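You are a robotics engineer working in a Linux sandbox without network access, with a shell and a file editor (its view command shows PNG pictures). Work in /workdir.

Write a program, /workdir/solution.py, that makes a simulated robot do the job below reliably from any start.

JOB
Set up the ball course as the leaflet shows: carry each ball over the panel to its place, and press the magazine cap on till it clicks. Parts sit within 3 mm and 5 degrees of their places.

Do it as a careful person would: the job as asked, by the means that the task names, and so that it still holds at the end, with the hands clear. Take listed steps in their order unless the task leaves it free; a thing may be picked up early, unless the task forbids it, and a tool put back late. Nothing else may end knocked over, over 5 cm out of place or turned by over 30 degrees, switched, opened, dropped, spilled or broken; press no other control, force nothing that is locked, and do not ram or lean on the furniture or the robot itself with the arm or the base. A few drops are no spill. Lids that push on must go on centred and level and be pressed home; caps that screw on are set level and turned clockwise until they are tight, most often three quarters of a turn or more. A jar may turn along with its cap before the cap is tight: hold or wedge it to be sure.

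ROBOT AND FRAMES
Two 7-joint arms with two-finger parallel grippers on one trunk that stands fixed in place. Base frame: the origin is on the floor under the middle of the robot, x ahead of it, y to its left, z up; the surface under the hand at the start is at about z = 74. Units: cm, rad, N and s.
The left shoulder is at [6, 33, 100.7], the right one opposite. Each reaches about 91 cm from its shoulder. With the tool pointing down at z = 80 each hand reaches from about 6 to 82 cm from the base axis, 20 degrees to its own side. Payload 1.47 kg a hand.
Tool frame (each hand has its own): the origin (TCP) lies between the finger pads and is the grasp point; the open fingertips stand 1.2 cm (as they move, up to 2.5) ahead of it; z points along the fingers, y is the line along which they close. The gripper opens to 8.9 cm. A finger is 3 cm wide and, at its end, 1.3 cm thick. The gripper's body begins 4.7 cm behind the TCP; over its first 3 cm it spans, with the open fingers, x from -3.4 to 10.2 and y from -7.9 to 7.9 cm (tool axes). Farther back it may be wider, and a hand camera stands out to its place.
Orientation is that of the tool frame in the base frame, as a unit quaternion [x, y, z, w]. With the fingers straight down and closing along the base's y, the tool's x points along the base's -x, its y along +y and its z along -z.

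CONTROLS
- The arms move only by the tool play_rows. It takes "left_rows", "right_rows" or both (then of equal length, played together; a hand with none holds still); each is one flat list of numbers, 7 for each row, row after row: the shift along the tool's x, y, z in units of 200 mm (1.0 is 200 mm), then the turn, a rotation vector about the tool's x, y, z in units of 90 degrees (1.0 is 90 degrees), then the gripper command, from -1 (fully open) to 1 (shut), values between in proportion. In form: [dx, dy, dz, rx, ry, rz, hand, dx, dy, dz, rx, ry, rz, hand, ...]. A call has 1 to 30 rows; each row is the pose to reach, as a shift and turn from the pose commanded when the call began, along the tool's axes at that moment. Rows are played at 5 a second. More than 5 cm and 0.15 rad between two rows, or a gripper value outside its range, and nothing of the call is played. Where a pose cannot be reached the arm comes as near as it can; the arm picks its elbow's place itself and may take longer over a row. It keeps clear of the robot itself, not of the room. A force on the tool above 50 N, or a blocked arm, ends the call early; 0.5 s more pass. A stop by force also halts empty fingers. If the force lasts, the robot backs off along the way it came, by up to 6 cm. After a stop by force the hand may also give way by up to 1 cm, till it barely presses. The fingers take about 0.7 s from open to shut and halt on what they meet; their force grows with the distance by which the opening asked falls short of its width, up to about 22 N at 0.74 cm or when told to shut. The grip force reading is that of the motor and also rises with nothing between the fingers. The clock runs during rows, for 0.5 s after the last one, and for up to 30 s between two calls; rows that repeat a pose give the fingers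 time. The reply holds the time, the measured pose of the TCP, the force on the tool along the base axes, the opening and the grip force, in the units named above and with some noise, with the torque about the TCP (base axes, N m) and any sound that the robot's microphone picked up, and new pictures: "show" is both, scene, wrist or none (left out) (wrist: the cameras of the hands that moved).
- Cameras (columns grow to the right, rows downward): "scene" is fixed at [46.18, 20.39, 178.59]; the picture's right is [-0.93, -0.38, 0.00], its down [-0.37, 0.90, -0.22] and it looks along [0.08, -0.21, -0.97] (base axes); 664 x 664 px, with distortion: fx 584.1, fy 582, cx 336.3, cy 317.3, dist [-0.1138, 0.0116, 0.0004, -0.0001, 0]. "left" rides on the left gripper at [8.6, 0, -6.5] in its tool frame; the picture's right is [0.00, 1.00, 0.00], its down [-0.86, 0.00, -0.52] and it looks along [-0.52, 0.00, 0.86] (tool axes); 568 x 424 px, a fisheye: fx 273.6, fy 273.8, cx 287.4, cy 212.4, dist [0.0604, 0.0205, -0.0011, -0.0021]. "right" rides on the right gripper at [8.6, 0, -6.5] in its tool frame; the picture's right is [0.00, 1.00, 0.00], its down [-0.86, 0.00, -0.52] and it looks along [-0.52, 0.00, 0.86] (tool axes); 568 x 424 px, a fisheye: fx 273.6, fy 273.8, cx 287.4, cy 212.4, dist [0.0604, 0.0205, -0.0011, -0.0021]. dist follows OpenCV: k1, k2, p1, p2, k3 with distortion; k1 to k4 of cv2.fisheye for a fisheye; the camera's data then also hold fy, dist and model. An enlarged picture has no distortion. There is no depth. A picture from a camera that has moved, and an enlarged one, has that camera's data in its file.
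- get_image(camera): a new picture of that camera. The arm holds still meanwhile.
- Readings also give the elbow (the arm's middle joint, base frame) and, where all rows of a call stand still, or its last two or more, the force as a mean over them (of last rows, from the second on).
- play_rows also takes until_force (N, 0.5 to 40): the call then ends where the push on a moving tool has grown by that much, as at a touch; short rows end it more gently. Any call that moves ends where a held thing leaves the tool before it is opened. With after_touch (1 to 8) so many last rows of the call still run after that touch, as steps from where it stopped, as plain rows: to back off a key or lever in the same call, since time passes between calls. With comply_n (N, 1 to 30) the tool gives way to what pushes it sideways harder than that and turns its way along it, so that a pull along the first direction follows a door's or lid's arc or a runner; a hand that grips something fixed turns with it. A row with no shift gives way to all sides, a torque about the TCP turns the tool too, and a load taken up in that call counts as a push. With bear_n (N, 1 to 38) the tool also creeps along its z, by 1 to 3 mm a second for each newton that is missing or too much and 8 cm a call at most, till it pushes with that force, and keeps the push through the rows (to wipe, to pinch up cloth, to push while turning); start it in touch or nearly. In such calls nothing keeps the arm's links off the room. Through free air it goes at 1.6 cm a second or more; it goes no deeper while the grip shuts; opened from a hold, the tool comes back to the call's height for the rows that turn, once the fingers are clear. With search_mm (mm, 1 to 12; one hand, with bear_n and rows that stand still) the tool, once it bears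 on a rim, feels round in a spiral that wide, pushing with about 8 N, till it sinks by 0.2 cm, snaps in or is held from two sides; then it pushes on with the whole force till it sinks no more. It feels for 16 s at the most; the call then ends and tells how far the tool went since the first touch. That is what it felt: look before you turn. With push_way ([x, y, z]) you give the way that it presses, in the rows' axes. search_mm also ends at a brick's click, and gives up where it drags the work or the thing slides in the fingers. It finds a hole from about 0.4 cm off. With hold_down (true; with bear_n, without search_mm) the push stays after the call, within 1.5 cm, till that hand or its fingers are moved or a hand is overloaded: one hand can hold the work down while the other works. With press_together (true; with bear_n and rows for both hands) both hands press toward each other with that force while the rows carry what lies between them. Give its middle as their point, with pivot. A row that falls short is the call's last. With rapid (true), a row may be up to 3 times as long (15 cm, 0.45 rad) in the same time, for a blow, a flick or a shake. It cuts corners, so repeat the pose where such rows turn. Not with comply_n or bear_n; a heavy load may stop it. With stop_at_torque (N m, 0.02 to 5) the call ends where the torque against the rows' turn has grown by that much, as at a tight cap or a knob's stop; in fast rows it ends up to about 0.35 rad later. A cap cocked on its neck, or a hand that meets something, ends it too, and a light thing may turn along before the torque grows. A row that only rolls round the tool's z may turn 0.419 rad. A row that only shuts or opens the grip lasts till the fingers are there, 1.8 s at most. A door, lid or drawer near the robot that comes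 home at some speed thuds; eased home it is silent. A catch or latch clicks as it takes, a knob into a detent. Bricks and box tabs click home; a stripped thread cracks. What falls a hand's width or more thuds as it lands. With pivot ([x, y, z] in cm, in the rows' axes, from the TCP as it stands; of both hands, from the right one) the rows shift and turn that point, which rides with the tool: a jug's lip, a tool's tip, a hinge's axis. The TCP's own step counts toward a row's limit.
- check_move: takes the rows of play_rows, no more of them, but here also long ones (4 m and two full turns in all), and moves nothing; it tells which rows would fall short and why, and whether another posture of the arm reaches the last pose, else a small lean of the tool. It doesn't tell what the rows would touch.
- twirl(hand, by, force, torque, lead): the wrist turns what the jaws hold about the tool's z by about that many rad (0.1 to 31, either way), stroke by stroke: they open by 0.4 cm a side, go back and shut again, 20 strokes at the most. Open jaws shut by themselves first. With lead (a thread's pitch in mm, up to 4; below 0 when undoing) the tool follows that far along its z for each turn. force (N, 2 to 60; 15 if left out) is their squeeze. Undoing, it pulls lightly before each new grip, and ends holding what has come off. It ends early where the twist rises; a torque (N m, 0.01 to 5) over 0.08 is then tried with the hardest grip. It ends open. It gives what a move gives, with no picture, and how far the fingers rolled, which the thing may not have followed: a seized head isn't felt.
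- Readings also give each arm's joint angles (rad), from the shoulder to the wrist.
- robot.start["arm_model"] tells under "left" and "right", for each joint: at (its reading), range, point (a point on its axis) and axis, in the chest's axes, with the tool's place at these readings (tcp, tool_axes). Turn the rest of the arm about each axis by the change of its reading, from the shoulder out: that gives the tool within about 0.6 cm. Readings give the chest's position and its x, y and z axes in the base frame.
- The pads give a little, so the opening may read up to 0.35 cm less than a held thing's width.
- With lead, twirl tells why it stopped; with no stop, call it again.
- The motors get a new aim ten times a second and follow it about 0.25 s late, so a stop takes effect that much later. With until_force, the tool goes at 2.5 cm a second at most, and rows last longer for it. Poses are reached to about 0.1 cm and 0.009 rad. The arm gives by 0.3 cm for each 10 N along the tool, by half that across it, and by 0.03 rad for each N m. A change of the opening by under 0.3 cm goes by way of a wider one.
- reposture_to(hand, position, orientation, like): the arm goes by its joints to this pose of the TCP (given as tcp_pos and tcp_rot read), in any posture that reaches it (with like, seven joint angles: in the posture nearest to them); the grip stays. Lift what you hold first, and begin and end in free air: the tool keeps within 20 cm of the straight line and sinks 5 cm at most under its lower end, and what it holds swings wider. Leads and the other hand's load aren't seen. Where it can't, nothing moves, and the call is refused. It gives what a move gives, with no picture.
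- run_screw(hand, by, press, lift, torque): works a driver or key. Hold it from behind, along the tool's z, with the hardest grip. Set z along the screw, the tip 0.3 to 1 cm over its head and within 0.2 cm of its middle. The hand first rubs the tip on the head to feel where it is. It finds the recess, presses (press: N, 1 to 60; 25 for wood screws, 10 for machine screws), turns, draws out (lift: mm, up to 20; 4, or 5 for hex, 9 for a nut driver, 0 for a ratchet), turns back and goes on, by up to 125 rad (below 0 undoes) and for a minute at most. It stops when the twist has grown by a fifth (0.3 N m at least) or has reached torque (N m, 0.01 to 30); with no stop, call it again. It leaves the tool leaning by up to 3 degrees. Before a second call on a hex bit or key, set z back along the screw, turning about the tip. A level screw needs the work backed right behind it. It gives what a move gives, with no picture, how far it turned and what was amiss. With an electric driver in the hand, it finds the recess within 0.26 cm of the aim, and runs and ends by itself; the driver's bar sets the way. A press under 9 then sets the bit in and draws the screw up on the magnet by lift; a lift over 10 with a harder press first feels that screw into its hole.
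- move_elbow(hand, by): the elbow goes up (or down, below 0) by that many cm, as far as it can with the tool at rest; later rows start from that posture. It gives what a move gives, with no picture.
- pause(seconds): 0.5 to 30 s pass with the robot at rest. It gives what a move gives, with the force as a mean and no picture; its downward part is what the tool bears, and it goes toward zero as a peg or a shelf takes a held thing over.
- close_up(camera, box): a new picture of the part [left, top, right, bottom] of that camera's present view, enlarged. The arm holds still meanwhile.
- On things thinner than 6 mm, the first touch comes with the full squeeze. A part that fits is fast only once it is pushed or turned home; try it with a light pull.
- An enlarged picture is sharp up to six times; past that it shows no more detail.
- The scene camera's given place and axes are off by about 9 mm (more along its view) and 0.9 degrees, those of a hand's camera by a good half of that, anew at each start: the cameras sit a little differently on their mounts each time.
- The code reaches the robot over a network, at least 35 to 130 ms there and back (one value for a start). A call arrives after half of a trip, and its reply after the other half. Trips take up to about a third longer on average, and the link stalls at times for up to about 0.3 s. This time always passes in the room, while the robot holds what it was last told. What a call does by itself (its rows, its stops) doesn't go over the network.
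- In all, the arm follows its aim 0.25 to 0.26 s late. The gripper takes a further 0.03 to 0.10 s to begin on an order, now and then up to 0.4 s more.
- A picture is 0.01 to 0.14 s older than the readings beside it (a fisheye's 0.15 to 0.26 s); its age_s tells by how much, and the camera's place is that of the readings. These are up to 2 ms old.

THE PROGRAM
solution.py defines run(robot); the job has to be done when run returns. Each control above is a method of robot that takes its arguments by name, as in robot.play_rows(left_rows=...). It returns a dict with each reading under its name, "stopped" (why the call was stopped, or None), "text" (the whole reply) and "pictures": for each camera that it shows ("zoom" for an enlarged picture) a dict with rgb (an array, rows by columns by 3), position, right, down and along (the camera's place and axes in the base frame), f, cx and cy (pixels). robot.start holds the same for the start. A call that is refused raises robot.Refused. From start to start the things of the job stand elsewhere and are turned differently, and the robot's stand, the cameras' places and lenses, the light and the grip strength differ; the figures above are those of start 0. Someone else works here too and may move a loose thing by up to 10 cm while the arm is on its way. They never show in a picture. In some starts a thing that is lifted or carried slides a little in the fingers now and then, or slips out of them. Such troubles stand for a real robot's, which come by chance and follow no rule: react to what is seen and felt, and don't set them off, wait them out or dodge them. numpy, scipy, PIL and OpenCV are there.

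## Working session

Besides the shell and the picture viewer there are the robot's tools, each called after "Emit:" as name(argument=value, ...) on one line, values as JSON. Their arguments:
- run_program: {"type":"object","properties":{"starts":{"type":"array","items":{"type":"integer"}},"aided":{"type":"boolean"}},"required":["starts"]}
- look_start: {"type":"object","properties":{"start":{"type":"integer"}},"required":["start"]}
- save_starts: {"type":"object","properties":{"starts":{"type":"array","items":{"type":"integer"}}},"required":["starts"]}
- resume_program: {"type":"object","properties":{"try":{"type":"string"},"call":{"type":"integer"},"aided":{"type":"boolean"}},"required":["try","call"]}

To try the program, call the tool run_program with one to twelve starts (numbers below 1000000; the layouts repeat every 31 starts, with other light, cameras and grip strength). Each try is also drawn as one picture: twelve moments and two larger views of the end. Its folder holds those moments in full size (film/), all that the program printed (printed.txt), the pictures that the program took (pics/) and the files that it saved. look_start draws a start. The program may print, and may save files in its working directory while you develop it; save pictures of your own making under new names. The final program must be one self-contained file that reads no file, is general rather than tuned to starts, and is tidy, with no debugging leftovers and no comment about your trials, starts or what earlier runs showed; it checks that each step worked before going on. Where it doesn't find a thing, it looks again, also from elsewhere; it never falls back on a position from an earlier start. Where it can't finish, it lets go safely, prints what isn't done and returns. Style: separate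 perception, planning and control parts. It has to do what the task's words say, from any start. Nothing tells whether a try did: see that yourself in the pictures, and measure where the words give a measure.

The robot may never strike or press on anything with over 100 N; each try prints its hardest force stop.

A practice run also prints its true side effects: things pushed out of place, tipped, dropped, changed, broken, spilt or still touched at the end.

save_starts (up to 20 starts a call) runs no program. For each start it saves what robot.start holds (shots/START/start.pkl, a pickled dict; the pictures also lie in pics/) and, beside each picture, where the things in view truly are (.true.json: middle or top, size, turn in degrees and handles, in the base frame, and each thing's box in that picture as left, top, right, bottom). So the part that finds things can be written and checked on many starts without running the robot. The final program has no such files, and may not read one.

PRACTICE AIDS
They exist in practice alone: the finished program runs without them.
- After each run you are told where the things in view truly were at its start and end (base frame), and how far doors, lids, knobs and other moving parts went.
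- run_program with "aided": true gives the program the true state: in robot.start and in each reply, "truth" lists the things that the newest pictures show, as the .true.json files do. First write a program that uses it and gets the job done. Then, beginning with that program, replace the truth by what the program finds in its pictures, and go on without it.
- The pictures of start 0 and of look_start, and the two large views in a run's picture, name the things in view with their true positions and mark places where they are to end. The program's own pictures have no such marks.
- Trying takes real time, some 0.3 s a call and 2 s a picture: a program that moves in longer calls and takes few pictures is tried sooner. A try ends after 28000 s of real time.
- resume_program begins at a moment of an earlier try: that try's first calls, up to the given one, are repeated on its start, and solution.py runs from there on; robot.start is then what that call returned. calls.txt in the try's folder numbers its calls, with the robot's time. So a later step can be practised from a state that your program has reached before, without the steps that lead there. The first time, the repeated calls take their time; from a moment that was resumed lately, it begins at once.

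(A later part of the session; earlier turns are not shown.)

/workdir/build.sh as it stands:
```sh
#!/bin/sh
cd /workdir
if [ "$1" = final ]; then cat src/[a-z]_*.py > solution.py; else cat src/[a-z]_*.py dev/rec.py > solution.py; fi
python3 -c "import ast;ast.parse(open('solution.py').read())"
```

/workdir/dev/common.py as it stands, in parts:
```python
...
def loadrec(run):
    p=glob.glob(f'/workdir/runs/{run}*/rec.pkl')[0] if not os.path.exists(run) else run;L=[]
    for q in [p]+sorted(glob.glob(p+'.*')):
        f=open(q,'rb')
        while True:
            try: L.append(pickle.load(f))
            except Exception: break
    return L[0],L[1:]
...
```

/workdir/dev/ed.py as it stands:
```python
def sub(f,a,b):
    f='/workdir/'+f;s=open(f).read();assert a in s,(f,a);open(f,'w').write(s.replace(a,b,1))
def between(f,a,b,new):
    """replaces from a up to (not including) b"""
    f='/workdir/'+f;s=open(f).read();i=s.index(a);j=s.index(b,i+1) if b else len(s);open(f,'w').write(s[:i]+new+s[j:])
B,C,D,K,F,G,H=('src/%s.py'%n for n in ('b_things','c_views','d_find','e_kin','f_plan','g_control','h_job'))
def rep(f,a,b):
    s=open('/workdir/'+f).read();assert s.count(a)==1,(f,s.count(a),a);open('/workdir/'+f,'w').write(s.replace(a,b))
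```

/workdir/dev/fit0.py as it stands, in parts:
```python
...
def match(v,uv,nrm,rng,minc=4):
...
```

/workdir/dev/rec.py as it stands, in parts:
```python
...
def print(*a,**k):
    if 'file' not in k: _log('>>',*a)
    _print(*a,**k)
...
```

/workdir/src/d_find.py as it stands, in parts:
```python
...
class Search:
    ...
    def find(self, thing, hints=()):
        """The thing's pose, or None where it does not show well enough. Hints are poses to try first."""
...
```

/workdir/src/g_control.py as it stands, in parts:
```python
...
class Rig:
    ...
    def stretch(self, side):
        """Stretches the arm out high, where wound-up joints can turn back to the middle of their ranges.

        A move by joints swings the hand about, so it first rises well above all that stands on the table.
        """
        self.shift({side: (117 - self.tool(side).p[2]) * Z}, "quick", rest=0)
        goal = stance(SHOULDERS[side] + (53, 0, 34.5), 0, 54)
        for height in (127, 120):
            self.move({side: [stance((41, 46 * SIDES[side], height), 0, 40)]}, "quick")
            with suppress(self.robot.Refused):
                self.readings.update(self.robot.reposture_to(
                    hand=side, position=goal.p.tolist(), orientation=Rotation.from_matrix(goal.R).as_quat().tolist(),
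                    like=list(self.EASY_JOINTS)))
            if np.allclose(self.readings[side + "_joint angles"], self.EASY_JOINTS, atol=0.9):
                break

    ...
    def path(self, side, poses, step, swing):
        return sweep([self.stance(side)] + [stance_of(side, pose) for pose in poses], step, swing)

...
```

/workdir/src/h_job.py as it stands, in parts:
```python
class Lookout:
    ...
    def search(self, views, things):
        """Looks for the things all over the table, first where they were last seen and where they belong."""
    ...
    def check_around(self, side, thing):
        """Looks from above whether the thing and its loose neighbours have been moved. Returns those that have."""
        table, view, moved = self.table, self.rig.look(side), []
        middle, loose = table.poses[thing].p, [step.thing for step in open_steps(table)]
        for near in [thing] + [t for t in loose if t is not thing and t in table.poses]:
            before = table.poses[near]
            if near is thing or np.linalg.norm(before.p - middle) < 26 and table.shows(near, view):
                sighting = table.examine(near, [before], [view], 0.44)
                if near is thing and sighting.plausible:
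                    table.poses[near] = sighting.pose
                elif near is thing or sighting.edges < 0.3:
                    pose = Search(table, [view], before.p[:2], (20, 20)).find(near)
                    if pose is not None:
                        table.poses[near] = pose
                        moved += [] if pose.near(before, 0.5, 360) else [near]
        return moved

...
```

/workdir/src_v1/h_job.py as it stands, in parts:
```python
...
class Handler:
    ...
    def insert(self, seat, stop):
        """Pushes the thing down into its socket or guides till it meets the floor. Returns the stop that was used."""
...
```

```bash
cd /workdir; sed -i 's/for height in (127, 120):/for height in (127, 120, 115):/' src/g_control.py; awk '$1>=174 && $1<=280' runs/041_start285/dev.log | grep -v "over \|grip " | cut -c1-190; cat > /tmp/a.py <<'E'
exec(open('/workdir/dev/common.py').read())
s,L=loadrec('041_start285')
last={}
for i,(name,k,r) in enumerate([('start',{},s)]+L):
    for t in r.get('truth',[]):
        if 'stand' in t['name']:
            key=(tuple(np.round(t['centre'],0)),t['tilt'])
            if last.get(t['name'])!=key and i<345: print(i,name,t['name'],t['centre'],t['tilt'],r.get('clock'),'L',np.round(r.get('left_tcp_pos',[0])),'R',np.round(r.get('right_tcp_pos',[0])))
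            last[t['name']]=key
E
python3 -c "import sys;sys.path.insert(0,'.');exec(open('/tmp/a.py').read())"
```

```text
176 291    ex cap 2vz 0.97 0.89 [-0.1 -0.6 -0.2] [ 6.  6. -0.] at [50.45 11.46 89.  ] TERR [-0.3 -0.5 -0. ] t0
176 291 PLAN short stand left 0.0 gap 1.95 [ 51.  25.  81. -10.   0.   0.] [ 47. -11.  85. -50.   0.  -0.]
183 297    ex short stand 1v 0.90 0.20 [ 0.5 -0.  -0. ] [0. 0. 0.] at [50.78 24.84 74.  ] TERR [0.8 0.4 0. ] t0
183 297    ex tall stand 1v 0.89 1.15 [ 0.9 -0.1 -0. ] [0. 0. 0.] at [34.56 28.69 74.  ] TERR [ 0.6 -0.1 -0. ] t0
185 302    ex short stand 1vz 0.03 0.00 [ 5.  -0.1  0. ] [-0. -0.  0.] at [51.28 24.83 74.  ] TERR [122.8 -28.8  19. ] t77
186 302    ex short stand 1v 0.05 0.00 [ 7.2  8.9 -0. ] [-0. -0. -0.] at [51.5  25.73 74.  ] TERR [125.  -19.7  19. ] t77
186 302 PLAN short stand left 0.0 gap 1.94 [ 51.  25.  81. -10.  -0.   0.] [ 47. -11.  85. -50.   0.  -0.]
192 305    ex short stand 1v 0.01 0.00 [-2.8  6.1  0. ] [-0.  0. -0.] at [50.5  25.45 74.  ] TERR [115.  -22.5  19. ] t77
192 305    ex short stand 1v 0.40 0.90 [-25.9  11.9   0. ] [-0. -0.  0.] at [28.19 30.02 74.  ] TERR [-108.1   23.2   19. ] t77
192 305    ex short stand 1v 0.40 0.90 [-25.9  11.9   0. ] [-0. -0.  0.] at [28.19 30.02 74.  ] TERR [-108.1   23.2   19. ] t77
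192 305    ex short stand 1v 0.40 0.90 [-25.9  11.9   0. ] [-0. -0.  0.] at [28.19 30.02 74.  ] TERR [-108.1   23.2   19. ] t77
192 305    ex short stand 1v 0.40 0.90 [-25.9  11.9   0. ] [-0. -0.  0.] at [28.19 30.02 74.  ] TERR [-108.1   23.2   19. ] t77
192 305    ex short stand 1v 0.40 0.90 [-25.9  11.9   0. ] [-0. -0.  0.] at [28.19 30.02 74.  ] TERR [-108.1   23.2   19. ] t77
192 305    ex short stand 1v 0.21 0.93 [27.6 -6.8 -0. ] [-0.  0.  0.] at [40.54 27.65 80.8 ] TERR [15.4 -0.5 19. ] t77
192 305    ex short stand 1v 0.33 0.26 [10.7  3.9 30. ] [-0. -0. -0.] at [44.34  7.22 83.8 ] TERR [  53.4 -204.8   49. ] t77
192 305    ex short stand 1v 0.44 0.53 [0.8 1.3 0. ] [-0. -0.  0.] at [47.36  5.97 83.8 ] TERR [  83.6 -217.3   49. ] t77
192 305    ex short stand 1v 0.20 0.83 [30.7  3.6 -0. ] [   0.   -0. -351.] at [35.44 28.69 74.77] TERR [-4.5 -1.4  0.4] t77
192 305    ex tall stand 1v 0.85 1.03 [ 0.7 -0.2 -0. ] [0. 0. 0.] at [34.54 28.68 74.  ] TERR [ 0.4 -0.2 -0. ] t0
192 305 MOVED [short stand]
192 305 PLAN short stand left 0.9 gap 1.48 [ 28.  30.  81. -10.   0.  -0.] [ 47. -11.  85. -50.   0.  -0.]
198 309    ex short stand 1v 0.03 0.11 [-1.3 -2.  -0. ] [0. 0. 0.] at [28.06 29.82 74.  ] TERR [-109.4   21.2   19. ] t77
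198 309    ex short stand 1v 0.36 0.00 [-26.4  14.2   0. ] [ 0. -0.  0.] at [34.55 28.94 74.  ] TERR [-44.5  12.4  19. ] t77
198 309    ex short stand 1v 0.35 0.09 [-2.4  4.6 -0. ] [ 0.  0. -0.] at [37.45 27.98 80.8 ] TERR [-15.5   2.8  19. ] t77
198 309    ex short stand 1v 0.57 0.32 [56.2 -7.9 -0. ] [   0.   -0. 2967.] at [41.41 27.23 74.77] TERR [-8.5  1.   0.4] t77
198 309    ex short stand 1v 0.00 0.40 [ 20.7 -29.8   0. ] [  -0.   -0. 1396.] at [ 6.86  8.54 74.77] TERR [-315.6 -159.     0.4] t77
198 309    ex short stand 1v 0.00 0.40 [ 20.7 -29.8   0. ] [  -0.   -0. 1396.] at [ 6.86  8.54 74.77] TERR [-315.6 -159.     0.4] t77
198 309    ex short stand 1v 0.00 0.40 [ 20.7 -29.8   0. ] [  -0.   -0. 1396.] at [ 6.86  8.54 74.77] TERR [-315.6 -159.     0.4] t77
198 309    ex short stand 1v 0.00 0.40 [ 20.7 -29.8   0. ] [  -0.   -0. 1396.] at [ 6.86  8.54 74.77] TERR [-315.6 -159.     0.4] t77
198 309 MOVED [short stand]
198 309 PLAN short stand right 5.2 gap -0.51 [ 35.  28.  77. -10.  67.   0.] [ 47. -11.  85.  30. -10.  -0.]
201 318   CANNOT right [ 35.  28.  77. -10.  67.   0.]
201 318 >> BEYOND pick
204 330 >> UNWIND right [-0.37  0.46  0.89  0.78  2.33 -0.74 -2.76]
206 332   CANNOT right [ 35.  28.  77. -10.  67.   0.]
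206 332 >> BEYOND pick
206 332 PLAN short stand NONE
206 332 >> Setback: no hand can take the short stand to its place.
211 348 >> UNWIND right [ 0.53  0.71 -1.69  0.84 -1.55 -0.99  2.57]
229 372 >> UNWIND right [ 0.43  0.48 -1.02  0.81 -2.22 -0.76  2.71]
231 376    ex cap 9v 0.74 1.00 [0.1 0.5 0. ] [-0. -0.  0.] at [50.47 11.5  89.  ] TERR [-0.2 -0.  -0. ] t0
231 376    ex hurdle plate 9v 0.82 0.91 [0.4 0.3 0. ] [-0.  0. -1.] at [50.51  0.   76.9 ] TERR [ 0.1  0.2 -0.5] t0
231 376    ex ball rack 9v 0.74 0.98 [-0.2  0.2 -0. ] [0. 0. 0.] at [ 46.47 -28.5   74.  ]
231 376    ex parts rack 9v 0.52 0.62 [-0.5 -0.4 -0. ] [-0.  0. -2.] at [38.59  9.08 74.  ]
231 376    ex parts rack 9v 0.10 0.05 [24.6  3.  -0. ] [ 0.  0. 23.] at [45.93  0.25 76.09]
231 376    ex parts rack 9v 0.08 -0.21 [ 4.5 23.2 -0. ] [  0.   0. -24.] at [57.93  2.32 76.11]
231 376    ex parts rack 9v 0.53 0.62 [ 0.9  5.8 -0. ] [   0.    0. 3093.] at [38.59  9.08 74.  ]
231 376    ex parts rack 9v 0.37 0.40 [ 9.4 25.5 -0. ] [    0.    -0. -3114.] at [39.43 15.55 74.  ]
231 376    ex parts rack 9v 0.38 0.44 [ 1.4 -9.5 -0. ] [   -0.    -0. -3109.] at [39.14 15.56 74.  ]
231 376    ex parts rack 9v 0.38 0.33 [ 5.9  5.3 -0. ] [   0.   -0. 3124.] at [39.59 22.54 74.  ]
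231 376    ex parts rack 9v 0.11 0.49 [-6.1 -0.8  0. ] [  -0.   -0. 3139.] at [ 71.39 -50.58  74.  ]
231 376    ex tall stand 9v 0.89 0.83 [ 0.2 -0.2 -0. ] [ 0. -0. -0.] at [34.48 28.68 74.  ] TERR [-0.2 -0.2 -0. ] t0
231 376    ex tall stand 9v 0.89 0.82 [ 1.3  0.  -0.1] [  0. -14.   0.] at [34.62 28.69 73.99] TERR [ 0.5 -0.2 -0.1] t0
231 376    ex short stand 9v 0.25 1.14 [-7.7  2.1  0. ] [ 0. -0. 11.] at [40.64 27.44 74.77] TERR [-16.2   2.8   0.4] t77
231 376    ex short stand 9v 0.32 1.13 [1.2 1.  7.7] [ -36. -275.   39.] at [40.76 27.55 75.54] TERR [-16.1   2.6  -1.2] t77
231 376    ex short stand 9v 0.15 0.09 [22.  19.5 -0. ] [ 0. -0.  0.] at [48.71 -9.05 77.4 ] TERR [  97.1 -367.4   53. ] t77
231 376    ex short stand 9v 0.23 0.84 [-25.5  13.9   0. ] [ 0. -0. -0.] at [34.44 28.89 74.  ] TERR [-45.6  11.9  19. ] t77
231 376    ex short stand 9v 0.33 0.84 [ 0.4 -0.7  3.1] [  2. -23.  -0.] at [34.48 28.83 74.31] TERR [-45.9  11.2  22.1] t77
231 376    ex short stand 9v 0.11 0.52 [ 2.2 -4.5 -0. ] [0. 0. 0.] at [ 33.22 -65.94  74.  ] TERR [ -57.8 -936.4   19. ] t77
231 376    ex short stand 9v 0.05 0.39 [-14.3  24.6  -0. ] [-0.  0. -0.] at [ 16.57 -42.53  74.  ] TERR [-224.3 -702.3   19. ] t77
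231 376    ex short stand 9v 0.14 0.34 [-3.9  7.  -0. ] [ 0. -0.  0.] at [39.61 13.71 74.8 ] TERR [   6.1 -139.9   27. ] t77
231 376    ex short stand 9v 0.12 0.22 [ 24.9 -15.2   0. ] [-0. -0.  0.] at [41.99  2.49 74.8 ] TERR [  29.9 -252.1   27. ] t77
231 376    ex short stand 9v 0.16 0.09 [ 7.2 17.8  0. ] [-0. -0. -0.] at [40.72 28.78 80.8 ] TERR [17.2 10.8 19. ] t77
231 376    ex short stand 9v 0.18 0.10 [-2.9  7.1 -0.6] [-116.  -43.    0.] at [40.43 29.5  80.74] TERR [15.8 14.  18.7] t77
231 376    ex short stand 9v 0.14 0.55 [ 4.6 21.7  0. ] [-0. -0.  0.] at [34.46 30.17 80.8 ] TERR [-45.4  24.7  19. ] t77
231 376    ex short stand 9v 0.24 0.47 [  2.3 -25.2   0. ] [ 0. -0.  0.] at [ 33.23 -67.01  80.8 ] TERR [ -57.7 -947.1   19. ] t77
231 376    ex short stand 9v 0.25 0.46 [ -0.9 -21.9 -11.9] [302. -16.   3.] at [ 33.14 -69.2   79.61] TERR [ -58.1 -958.9    8.7] t77
231 376    ex short stand 9v 0.09 0.35 [-17.5   9.1  -0. ] [ 0. -0.  0.] at [ 67.75 -50.59  80.8 ] TERR [ 287.5 -782.9   19. ] t77
231 376    ex short stand 9v 0.02 0.15 [-10. -22.   0.] [ 0. -0. -0.] at [ 74.5  -53.69  80.8 ] TERR [ 355.  -813.9   19. ] t77
231 376    ex short stand 9v 0.63 1.33 [-8.  -8.4  0. ] [  0.  -0. 297.] at [35.75 28.37 74.77] TERR [-0.3 -0.8  0.4] t77
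231 376    ex short stand 9v 0.65 1.33 [ 0.3  0.4 -0.1] [  0.  -9. -10.] at [35.78 28.4  74.76] TERR [-0.1 -0.7  0.6] t77
231 376    ex orange ball 9v 0.77 0.97 [-0.1  0.3 -0. ] [-0. -0. -0.] at [ 41.03 -44.94  75.9 ] TERR [ 0.3 -1.4 -0. ] t0
231 376    ex orange ball 9v 0.71 0.98 [ 0.3 -1.  -2.5] [-0.  0. -0.] at [ 41.07 -45.04  75.65] TERR [ 0.7 -2.4 -2.5] t0
231 376    ex green ball 9v 0.80 0.99 [-0.5 -0.2 -0. ] [ 0. -0.  0.] at [ 32.42 -22.65  75.9 ] TERR [-0.8 -0.5 -0. ] t0
231 376    ex green ball 9v 0.76 0.99 [ 0.  -0.  -0.4] [-0.  0. -0.] at [ 32.42 -22.65  75.86] TERR [-0.8 -0.5 -0.4] t0
231 376 CLEAR short stand [48.48 30.   73.99]
231 376 PLAN short stand left 3.0 gap -0.48 [ 42.  27.  77. -13.  -7.   0.] [ 48.  31.  81. -60.  70.   0.]
233 409 >> UNWIND right [ 0.43  0.48 -1.04  0.79 -2.21 -0.77  2.72]
240 415    ex short stand 1v 0.76 1.25 [ 0.2  0.1 -0. ] [-0.  0.  2.] at [35.77 28.38 74.77] TERR [-0.1 -0.6  0.4] t77
240 415    ex tall stand 1v 0.97 1.20 [ 0.4 -0.2 -0. ] [0. 0. 0.] at [34.52 28.66 74.  ] TERR [ 0.2 -0.4 -0. ] t0
242 420    ex short stand 1vz 0.91 0.67 [-0.2  0.3 -0.3] [-0. -8. -7.] at [35.75 28.41 74.74] TERR [-0.3 -0.5  0.4] t77
246 427    ex short stand 1vz 0.94 0.14 [-0.1  0.4  0.3] [  4.   4. -11.] at [35.68 28.4  77.79] TERR [-0.1  0.  -0.2] t76
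246 427    ex short stand 1vz 0.43 0.34 [  0.5  -0.5 -14.5] [ -44. -187.   -1.] at [35.74 28.32 76.31] TERR [-1.5  0.  -8.7] t76
248 432 >> UNWIND right [ 0.43  0.48 -1.03  0.8  -2.2  -0.77  2.71]
252 444   CANNOT right [29. 19. 91. 30. 61.  0.]
254 448   watch right [42.  8. 93. 75. 71.  0.]
256 448    ex short stand 2vz 0.89 0.59 [ 1.1  0.2 -0.5] [  6. -24.  -0.] at [48.54 29.98 79.  ] TERR [-0.2  0.5 -1.1] t1
256 448    ex short stand 2vz 0.82 0.58 [ 1.1  1.  -0.2] [ 21. -13.  -0.] at [48.54 30.07 79.03] TERR [ 0.1  0.8 -0.7] t1
260 456    call play_rows None stopped in row 6 (left hand): the force on the tool changed by as much as was asked; the c
262 456    ex short stand 2vz 0.92 0.66 [0.9 0.6 0.3] [ 11. -20.  -0.] at [48.61 30.13 73.95] TERR [ 0.2 -0.3 -0.5] t1
262 456    ex short stand 2vz 0.78 0.64 [0.8 1.3 0.5] [24. -9.  0.] at [48.6  30.2  73.97] TERR [ 0.5 -0.  -0.3] t1
266 461    ex short stand 2vz 0.95 0.70 [ 1.1  1.1 -0.3] [-1. -7. -0.] at [48.62 30.18 73.92] TERR [-0.2  0.6 -0.8] t0
266 461 PLAN short stand left 0.0 gap 2.00 [49. 30. 81. 20.  1.  0.] [ 47. -11.  85. -50.   0.  -0.]
269 470 >> UNWIND right [ 0.42  0.48 -1.03  0.79 -2.21 -0.77  2.72]
276 476    ex short stand 1v 0.85 0.16 [-0.1 -0.5  0. ] [-0.  0.  0.] at [48.61 30.13 73.92] TERR [-0.4  0.1 -0.8] t0
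276 476    ex tall stand 1v 0.08 0.23 [10.5 -2.1 -0. ] [ 0. -0. -0.] at [35.53 28.47 74.  ] TERR [-47.7   6.7  39. ] t82
276 476    ex tall stand 1v 0.08 0.06 [-1.6 22.2  0. ] [ 0.  0. -0.] at [40.33 30.9  74.  ] TERR [ 0.3 31.  39. ] t82
276 476    ex tall stand 1v 0.10 0.32 [ 5.8 -1.9  0. ] [-0.  0.  0.] at [47.57 12.49 77.  ] TERR [  72.7 -153.1   69. ] t82
276 476    ex tall stand 1v 0.04 0.35 [13.6  8.   8. ] [-0.  0.  0.] at [41.85 22.98 74.8 ] TERR [ 15.5 -48.2  47. ] t82
276 476    ex tall stand 1v 0.13 0.32 [-8.4 -5.4  0. ] [-0.  0. -0.] at [50.64 26.65 74.  ] TERR [103.4 -11.5  39. ] t82
276 476    ex tall stand 1v 0.09 0.49 [ 7.1 -4.6  0. ] [-0. -0.  0.] at [41.7  28.72 84.8 ] TERR [14.   9.2 39. ] t82
276 476    ex tall stand 1v 0.16 0.25 [11.4  0.2  0. ] [0. 0. 0.] at [29.13 11.7  84.8 ] TERR [-111.7 -161.    39. ] t82
276 476    ex tall stand 1v 0.16 0.25 [11.4  0.2  0. ] [0. 0. 0.] at [29.13 11.7  84.8 ] TERR [-111.7 -161.    39. ] t82
276 476    ex tall stand 1v 0.00 0.35 [ -2.2 -15.4   0. ] [0. 0. 0.] at [27.76 18.64 84.8 ] TERR [-125.4  -91.6   39. ] t82
276 476    ex tall stand 1v 0.16 0.25 [11.4  0.2  0. ] [0. 0. 0.] at [29.13 11.7  84.8 ] TERR [-111.7 -161.    39. ] t82
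276 476    ex tall stand 1v 0.86 1.19 [ 21.6 -12.   -0. ] [   0.   -0. -145.] at [45.54 26.98 74.78] TERR [-0.5 -0.4  0.1] t82
276 476 MOVED [tall stand]
276 476 PLAN short stand left 0.0 gap 2.00 [49. 30. 81. 20.  1.  0.] [ 47. -11.  85. -50.   0.  -0.]
278 483 >> UNWIND right [ 0.44  0.48 -1.05  0.8  -2.19 -0.77  2.7 ]
0 start tall ball stand [34.5, 28.7, 79.4] 0 0.0 L [ 43.  18. 103.] R [ 41. -21. 109.]
0 start short ball stand [50.7, 24.8, 77.4] 0 0.0 L [ 43.  18. 103.] R [ 41. -21. 109.]
184 play_rows short ball stand [39.0, 27.7, 75.5] 77 302.5 L [51. 25. 84.] R [ 30. -46. 110.]
245 play_rows short ball stand [38.9, 27.6, 78.6] 76 427.3 L [42. 27. 80.] R [ 30. -46. 110.]
247 play_rows short ball stand [38.9, 27.6, 78.5] 76 429.9 L [42. 27. 80.] R [ 30. -46. 120.]
248 reposture_to short ball stand [38.9, 27.6, 78.6] 76 432.0 L [42. 27. 80.] R [ 72. -33. 135.]
250 play_rows tall ball stand [40.3, 27.8, 75.5] 82 442.3 L [48. 31. 91.] R [ 30. -46. 110.]
250 play_rows short ball stand [48.6, 30.1, 87.8] 1 442.3 L [48. 31. 91.] R [ 30. -46. 110.]
251 play_rows short ball stand [48.5, 30.0, 82.5] 1 444.2 L [48. 31. 86.] R [ 30. -46. 110.]
257 play_rows short ball stand [48.5, 30.0, 79.8] 1 451.0 L [48. 31. 83.] R [42.  8. 93.]
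258 play_rows short ball stand [48.5, 30.0, 79.0] 1 453.0 L [48. 31. 82.] R [42.  8. 93.]
259 play_rows short ball stand [48.5, 30.0, 77.9] 1 454.5 L [48. 31. 81.] R [42.  8. 93.]
260 play_rows short ball stand [48.5, 30.1, 77.4] 1 456.3 L [48. 31. 81.] R [42.  8. 93.]
263 play_rows short ball stand [48.6, 30.1, 77.4] 0 459.3 L [48. 31. 81.] R [42.  8. 93.]
289 play_rows short ball stand [48.5, 30.2, 77.4] 0 497.1 L [49. 30. 81.] R [ 30. -46. 110.]
290 play_rows short ball stand [48.6, 30.1, 80.5] 0 498.6 L [49. 30. 84.] R [ 30. -46. 110.]
293 reposture_to short ball stand [48.5, 30.2, 80.4] 0 502.9 L [49. 30. 84.] R [ 72. -33. 135.]
294 play_rows short ball stand [48.6, 30.1, 80.4] 0 506.3 L [49. 30. 84.] R [ 30. -46. 110.]
295 play_rows short ball stand [46.3, -10.9, 89.2] 1 513.0 L [ 46. -11.  93.] R [ 30. -46. 110.]
296 play_rows short ball stand [46.4, -10.9, 86.0] 1 514.7 L [ 46. -11.  90.] R [ 30. -46. 110.]
301 play_rows short ball stand [46.4, -11.1, 83.5] 1 520.6 L [ 46. -11.  87.] R [ 46. -34.  93.]
302 play_rows short ball stand [46.4, -11.0, 83.4] 1 521.7 L [ 46. -11.  87.] R [ 46. -34.  93.]
305 play_rows short ball stand [46.5, -11.0, 82.5] 1 525.9 L [ 47. -11.  86.] R [ 46. -34.  93.]
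306 play_rows short ball stand [46.5, -11.0, 81.2] 0 527.3 L [ 47. -11.  85.] R [ 46. -34.  93.]
307 play_rows short ball stand [46.5, -11.0, 80.8] 1 529.5 L [ 47. -11.  85.] R [ 46. -34.  93.]
310 play_rows short ball stand [46.5, -11.0, 80.8] 0 532.1 L [ 47. -11.  85.] R [ 46. -34.  93.]
329 play_rows tall ball stand [40.2, 27.6, 78.4] 82 562.0 L [35. 28. 80.] R [ 30. -46. 110.]
332 reposture_to tall ball stand [40.3, 27.6, 78.5] 83 566.6 L [35. 28. 80.] R [ 72. -33. 135.]
334 play_rows tall ball stand [46.2, 3.4, 97.1] 35 576.6 L [ 46.   6. 102.] R [ 30. -46. 110.]
335 play_rows tall ball stand [54.5, -11.0, 87.9] 1 582.4 L [ 54. -12.  93.] R [ 30. -46. 110.]
337 play_rows tall ball stand [54.4, -11.0, 85.4] 1 585.0 L [ 54. -12.  91.] R [ 30. -46. 110.]
339 play_rows tall ball stand [54.6, -11.0, 84.8] 1 588.2 L [ 54. -12.  90.] R [ 30. -46. 110.]
340 play_rows tall ball stand [54.5, -11.0, 82.9] 0 589.9 L [ 54. -12.  88.] R [ 30. -46. 110.]
```

```bash
cd /workdir; cat src/d_find.py
```

```text
# The hue, its width and the least saturation of each strong colour.
HUES = {"red": (2, 14, 0.5), "orange": (27, 11, 0.55), "yellow": (53, 15, 0.35), "green": (136, 30, 0.4),
        "azure": (203, 12, 0.2), "blue": (224, 11, 0.38)}
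COLOURS = (*HUES, "black", "white", "grey", "beige")


def colour_fits(image, table_colour):
    """For each of the colours, a map of how well each pixel fits it when judged against the table."""
    hue, saturation, value = cv2.split(cv2.cvtColor(image / np.float32(table_colour), cv2.COLOR_RGB2HSV))
    bright = min(1.2, 240 / table_colour.max())
    lit, neutral = ramp(value, 0.2, 0.35), 1 - ramp(saturation, 0.15, 0.3)
    hues = [(1 - ramp(abs(wrap(hue - middle)), 0.6 * width, 1.2 * width)) * ramp(saturation, 0.6 * least, 1.2 * least)
            for middle, width, least in HUES.values()]
    black = 1 - ramp(value, 0.3, 0.45)
    white = ramp(value, 0.22 + 0.7 * bright, bright + 0.03)
    grey = ramp(value, 0.3, 0.45) * (1 - ramp(value, 0.8, 0.95))
    beige = (1 - ramp(abs(hue - 42), 15, 30)) * ramp(saturation, 0.04, 0.1)
    beige *= ramp(value, 0.4, 0.55) * (1 - ramp(value, 1.0, 1.1))
    return [*(fits * lit for fits in hues), black, white * neutral, grey * neutral, beige * neutral]


def colour_maps(view, panel):
    """For each pixel of the view: how well it fits each colour, and lastly whether it shows the room."""
    if "colours" not in view.cache:
        points = panel(grid(np.arange(-20, 21, 1.5), np.arange(-45, 41, 1.5), [0]))
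        points = points[PANEL.solids.placed(panel).distance(points) > 2]
        points = points[view.sees(points)]
        if len(points) > 250 or view.camera.table_colour is None:
            view.camera.table_colour = np.median(view.sample(view.smooth, view.project(points)[None])[0], axis=0)
        room = view.room_mask()
        maps = [*colour_fits(view.smooth, view.camera.table_colour), room]
        view.cache["colours"] = (255 * np.stack(maps, -1) * room[..., None]).astype(np.uint8)
    return view.cache["colours"]


def colours_at(views, panel, points):
    """The mean fit of each colour at the points, over the views that show them."""
    total = np.zeros((*points.shape[:-1], len(COLOURS) + 1), np.float32)
    for view in views:
        u, v = np.moveaxis(np.clip(view.project(points).round(), 0, view.size - 1).astype(int), -1, 0)
        total += colour_maps(view, panel)[v, u]
    return total[..., :-1] / np.maximum(total[..., -1:], 255 * min(2, len(views)))


class Sighting(NamedTuple):
    """A fitted pose, with the share of the thing's edges that show there and how well its colours agree."""
    pose: Pose
    edges: float
    colours: float

    @property
    def score(self):
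        return self.edges * max(self.colours, 0.1) ** 0.5

    @property
    def plausible(self):
        """Good enough where the thing is expected."""
        return self.edges > 0.45 or self.edges > 0.25 and self.colours > 0.6

    @property
    def sure(self):
        """Good enough where it is not."""
        enough = (0.5, 0.25), (0.4, 0.5), (0.25, 0.7)
        return any(self.edges > edges and self.colours > colours for edges, colours in enough)


class Table:
    """Where everything was last seen. A thing in a hand, or one that is lost, has no entry."""

    def __init__(self, panel, poses=()):
        self.panel, self.poses = panel, {PANEL: panel, **dict(poses)}

    def solids(self, without=()):
        return join(thing.solids.placed(pose) for thing, pose in self.poses.items() if thing not in without)

    def with_thing(self, thing, pose):
        return Table(self.panel, {**self.poses, thing: pose})

    def levels(self, point):
        """The heights at which a part may rest there: several near a rack's edge, or if a rack is not known."""
        levels = [0.0]
        for carrier in (PANEL, PARTS_RACK, BALL_RACK):
            half = carrier.BASE.half[0]
            outside = (abs(self.poses[carrier].inverse()(point)) - half)[:2].max() if carrier in self.poses else 0.0
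            if outside < -1.0:
                return [2 * half[2]]
            if outside < 1.0:
                levels.append(2 * half[2])
        return levels

    def crowded(self, thing, pose, room=-0.1):
        """Tells whether the thing would stick so deep in another one that its middle has less than that room."""
        return self.solids(without=[thing]).distance(pose(thing.solids.centre)).min() < room

    def shows(self, thing, view):
        """Tells whether enough of the thing's edges would be in the view to miss it there."""
        pose = self.poses[thing]
        edges = visible_edges(thing, pose, view, self.solids(without=[thing, TUBE]))[0]
        return len(edges.point) > 0.6 * len(thing.outline(pose.inverse()(view.pose.p)).point)

    def examine(self, thing, guesses, views, slack, spread=ON_LEVEL, axes=(X, Y), reaches=None):
        """Fits the thing near the best of some poses, and tells how well its edges and colours show there."""
        blockers = self.solids(without=[thing, TUBE])
        trials = [slide_to_edges(thing, pose, views, blockers, slack, axes) for pose in guesses]
        reaches = reaches or (thing.reaches if all(view.plain for view in views) else (0.15, 0.12, 0.1, 0.08))
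        pose, edges = fit(thing, max(trials, key=lambda trial: trial[0])[1], views, spread, reaches, blockers)
        colours = sum(weight * colours_at(views, self.panel, pose(points))[:, COLOURS.index(colour)].mean()
                      for colour, weight, points in thing.marks)
        return Sighting(pose, float(edges), float(colours))

    def examine_held(self, thing, grip, views):
        """Like examine, for a thing between the fingers of the first view's hand.

        It may have slid along the pads and swung about their middle. That hand sees the plate edge-on, which
        tells too little about its distance to let the fit roam.
        """
        tool, pads = views[0].tool, Pose(tip_reach(views[0].opening) / 2 * Z)
        play = 0.1 if thing is PLATE and len(views) == 1 else 0.5
        spread = Spread((play, 0.05, play), (0.4, 4, 0.4), tool.R)
        kept = self.examine(thing, [tool @ grip], views, 0, spread)
        swings = (0,) if isinstance(thing, Ball) else (0, -3, 3, -6, 6, -10, 10, -14, 14, -19, 19, -25, 25)
        guesses = [tool @ pads @ Pose(R=turn(Y, swing)) @ pads.inverse() @ grip for swing in swings]
        slid = self.examine(thing, guesses, views, 1.3, spread, tool.R.T[::2])
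        if max(kept.edges, slid.edges) < 0.65:
            farther = [guess.shifted(way * tool.axis) for guess in guesses for way in (-2.4, 2.4)]
            slid_far = self.examine(thing, farther, views, 1.3, spread, tool.R.T[::2])
            slid = slid_far if slid_far.edges > slid.edges else slid
        return slid if slid.edges > max(kept.edges + 0.1, 0.4) else kept

    def colour_of(self, view, points):
        """Tells black and red from a ball that is neither."""
        fits = dict(zip(COLOURS, colours_at([view], self.panel, points).mean(0)))
        return "red" if fits["red"] > 0.4 else "black" if fits["black"] > 0.5 else "white"


def is_lying(thing, pose):
    return not isinstance(thing, Ball) and abs(pose.axis[2]) < 0.7


def is_reversed(cap, view):
    """Tells whether a close view shows the cap's hollow where its pose would have its top, or the other way round."""
    top_expected = cap.inverse()(view.pose.p)[2] > CAP.middle[2]
    rim = match_edges(CapRim(), cap @ CAP.upside_down if top_expected else cap, view, 0.08)
    return len(rim.point) > 0.4 * rim.sought if top_expected else len(rim.point) < 0.1 * rim.sought


def propped(thing, pose):
    """Poses like this one, but with a side or an end of the thing resting on something."""
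    lying = is_lying(thing, pose)
    if thing is PLATE:
        hinges = [turn(Z, yaw) @ pose.R[:, 0] for yaw in range(0, 180, 45 if lying else 180)]
    else:
        hinges = [unit(np.cross(pose.axis, Z))] if lying else []
    middle = Pose(pose(thing.middle))
    poses = [middle @ Pose(R=turn(hinge, pitch)) @ middle.inverse() @ pose
             for hinge in hinges for pitch in range(-40, 41, 8)]
    return [p.shifted((lowest(pose, [thing.solids]) - lowest(p, [thing.solids])) * Z) for p in poses]


class Search:
    """Seeks things in a patch of the table: first by their colours, level by level, then by their edges."""
    STEP = 0.5

    def __init__(self, table, views, middle, half):
        self.table, self.views, self.layers = table, views, {}
        x, y = (m + np.arange(-h, h + 0.01, self.STEP) for m, h in zip(middle, half))
        self.floor = grid(x, y, [TABLE]).reshape(len(x), len(y), 3)
        self.on_panel = self.covered_by(PANEL.BASE.placed(table.panel))

    def covered_by(self, solids):
        return solids.distance(self.floor.reshape(-1, 3) + 0.25 * Z).reshape(self.floor.shape[:2]) < 0

    def open_floor(self):
        """Where a part can lie: in front of the wall, and not in the leaflet or the binder."""
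        free = self.floor[..., 0] < 95
        for thing in {LEAFLET, BINDER} & set(self.table.poses):
            free &= ~self.covered_by(box(*np.transpose(thing.solids.bounds())).placed(self.table.poses[thing]))
        return free

    def layer(self, height):
        """The colours that the views show at that height over the patch."""
        level = round(max(height, 0) / self.STEP)
        if level not in self.layers:
            colours = colours_at(self.views, self.table.panel, self.floor + level * self.STEP * Z)
            self.layers[level] = np.ascontiguousarray(np.moveaxis(colours, -1, 0))
        return self.layers[level]

    def colour_score(self, thing, rest):
        """For each place in the patch, how well the thing's marks agree with the colours if it rests there."""
        total, (rows, columns) = np.zeros(self.floor.shape[:2], np.float32), self.floor.shape[:2]
        for colour, weight, points in thing.marks:
            for x, y, z in rest(points):
                i, j = round(x / self.STEP), round(y / self.STEP)
                source = self.layer(z)[COLOURS.index(colour), max(i, 0):max(rows + i, 0), max(j, 0):max(columns + j, 0)]
                total[max(-i, 0):, max(-j, 0):][:source.shape[0], :source.shape[1]] += weight / len(points) * source
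        return total

    def guesses(self, thing, rests):
        """For a few places where the colours speak for the thing, the poses among these rests that suit them best."""
        scores = np.array([self.colour_score(thing, rest) * ~self.on_panel for rest in rests])
        if thing in PARTS and self.on_panel.any():
            scores += [self.colour_score(thing, rest.shifted(Panel.TOP * Z)) * self.on_panel for rest in rests]
        best, places = scores.max(0) * (self.open_floor() if thing in PARTS else 1), []
        tops = np.argwhere((best >= cv2.dilate(best, np.ones((9, 9)))) & (best > max(0.1, 0.3 * best.max())))
        for i, j in sorted(tops, key=lambda at: -best[tuple(at)])[:30]:
            window = np.s_[max(i - 4, 0):i + 5, max(j - 4, 0):j + 5]
            nearby, floor = scores[(..., *window)].reshape(len(rests), -1), self.floor[window].reshape(-1, 3)
            poses = [rests[k].shifted(floor[nearby[k].argmax()]) for k in np.argsort(-nearby.max(1))[:thing.trials]]
            if thing in PARTS:
                poses = [pose.shifted(level * Z) for pose in poses for level in self.table.levels(pose(thing.middle))]
            if len(places) < 5 and not all(self.table.crowded(thing, pose) for pose in poses):
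                places.append(poses)
        return places

    def sight(self, thing, poses):
        """Fits the thing near the best of the poses. With views enough, a part may also lean or sit a little higher."""
        level = self.table.examine(thing, poses, self.views, 2.42 if len(poses) < 6 else 1.54)
        if thing not in PARTS or len(self.views) < 3 or level.edges < 0.15:
            return level
        guesses = [level.pose, *propped(thing, level.pose)]
        free = self.table.examine(thing, guesses, self.views, 0.66, FREE, reaches=(0.9, 0.6, *thing.reaches))
        rise = lowest(free.pose, [thing.solids]) - lowest(level.pose, [thing.solids])
        best = free if free.edges > 1.2 * level.edges and -0.3 < rise < 1.0 else level
        if thing is PLATE and is_lying(thing, best.pose):
            flipped = self.table.examine(thing, [best.pose @ thing.upside_down], self.views, 0)
            return flipped if flipped.colours > best.colours else best
        return best

    def find(self, thing, hints=()):
        """The thing's pose, or None where it does not show well enough. Hints are poses to try first."""
        best = None
        seeds = (poses for rests in thing.rests for poses in self.guesses(thing, rests))
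        for poses in itertools.chain(([hint] for hint in hints), seeds):
            sighting = self.sight(thing, poses)
            impossible = isinstance(thing, Ball) and self.table.crowded(thing, sighting.pose, 0.7)
            if sighting.sure and not impossible and (best is None or sighting.score > best.score):
                best = sighting
            if best and best.edges > 0.6 and best.colours > 0.35:
                break
        return best and best.pose
```

```bash
cd /workdir; python3 - <<'E'
import glob,re
for f in sorted(glob.glob('runs/0[2-4]*/dev.log')):
    L=open(f).read().split('\n')
    for i,l in enumerate(L):
        m=re.search(r'MOVED \[(.*)\]',l)
        if not m: continue
        n=l.split()[0]
        for name in m.group(1).split(', '):
            c=[]
            for x in L[max(0,i-60):i]:
                mm=re.match(r'\s*%s\s+\d+\s+ex %s 1v ([\d.]+) (-?[\d.]+) .*TERR \[(.*)\] t(\d+)'%(n,name),x)
                if mm:
                    e,co=float(mm.group(1)),float(mm.group(2));err=sum(float(v)**2 for v in mm.group(3).split())**.5
                    if any(e>a and co>b for a,b in((.5,.25),(.4,.5),(.25,.7))): c.append((e*max(co,.1)**.5,e,co,round(err),mm.group(4)))
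            if c: print(f.split('/')[1],name,max(c)[1:],'WRONG' if max(c)[3]>5 else '')
E
```

```text
020_start124 tall stand (0.59, 1.35, 1, '82') 
023_start108 tube (0.59, 0.36, 168, '0') WRONG
023_start108 tube (0.92, 0.99, 1, '0') 
026_start165 short stand (0.78, 1.47, 2, '77') 
026_start169 cap (0.75, 0.58, 1, '0') 
026_start170 cap (0.92, 0.72, 1, '0') 
029_start108 cap (0.82, 0.98, 0, '0') 
032_start186 cap (0.82, 0.34, 0, '0') 
032_start203 black ball (0.61, 0.36, 77, '0') WRONG
032_start203 black ball (0.55, 0.6, 76, '0') WRONG
032_start203 cap (0.84, 1.0, 0, '0') 
034_start218 cap (0.63, 1.0, 0, '0') 
034_start230 short stand (0.49, 1.61, 2, '77') 
041_start278 short stand (0.71, 1.7, 1, '77') 
041_start285 short stand (0.4, 0.9, 112, '77') WRONG
041_start285 short stand (0.57, 0.32, 9, '77') WRONG
041_start285 tall stand (0.86, 1.19, 1, '82') 
041_start289 short stand (0.63, 1.24, 2, '74') 
```

```bash
cd /workdir; python3 - <<'E'
exec(open('dev/ed.py').read())
rep(D,'''    def find(self, thing, hints=()):
        """The thing's pose, or None where it does not show well enough. Hints are poses to try first."""''','''    def find(self, thing, hints=(), least_score=0.0):
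        """The thing's pose, or None where it does not show well enough. Hints are poses to try first."""''')
rep(D,"        return best and best.pose","        return best.pose if best and best.score > least_score else None")
rep(H,"(20, 20)).find(near)","(20, 20)).find(near, least_score=0.45)")
E
./build.sh
```

```text
(no output)
```

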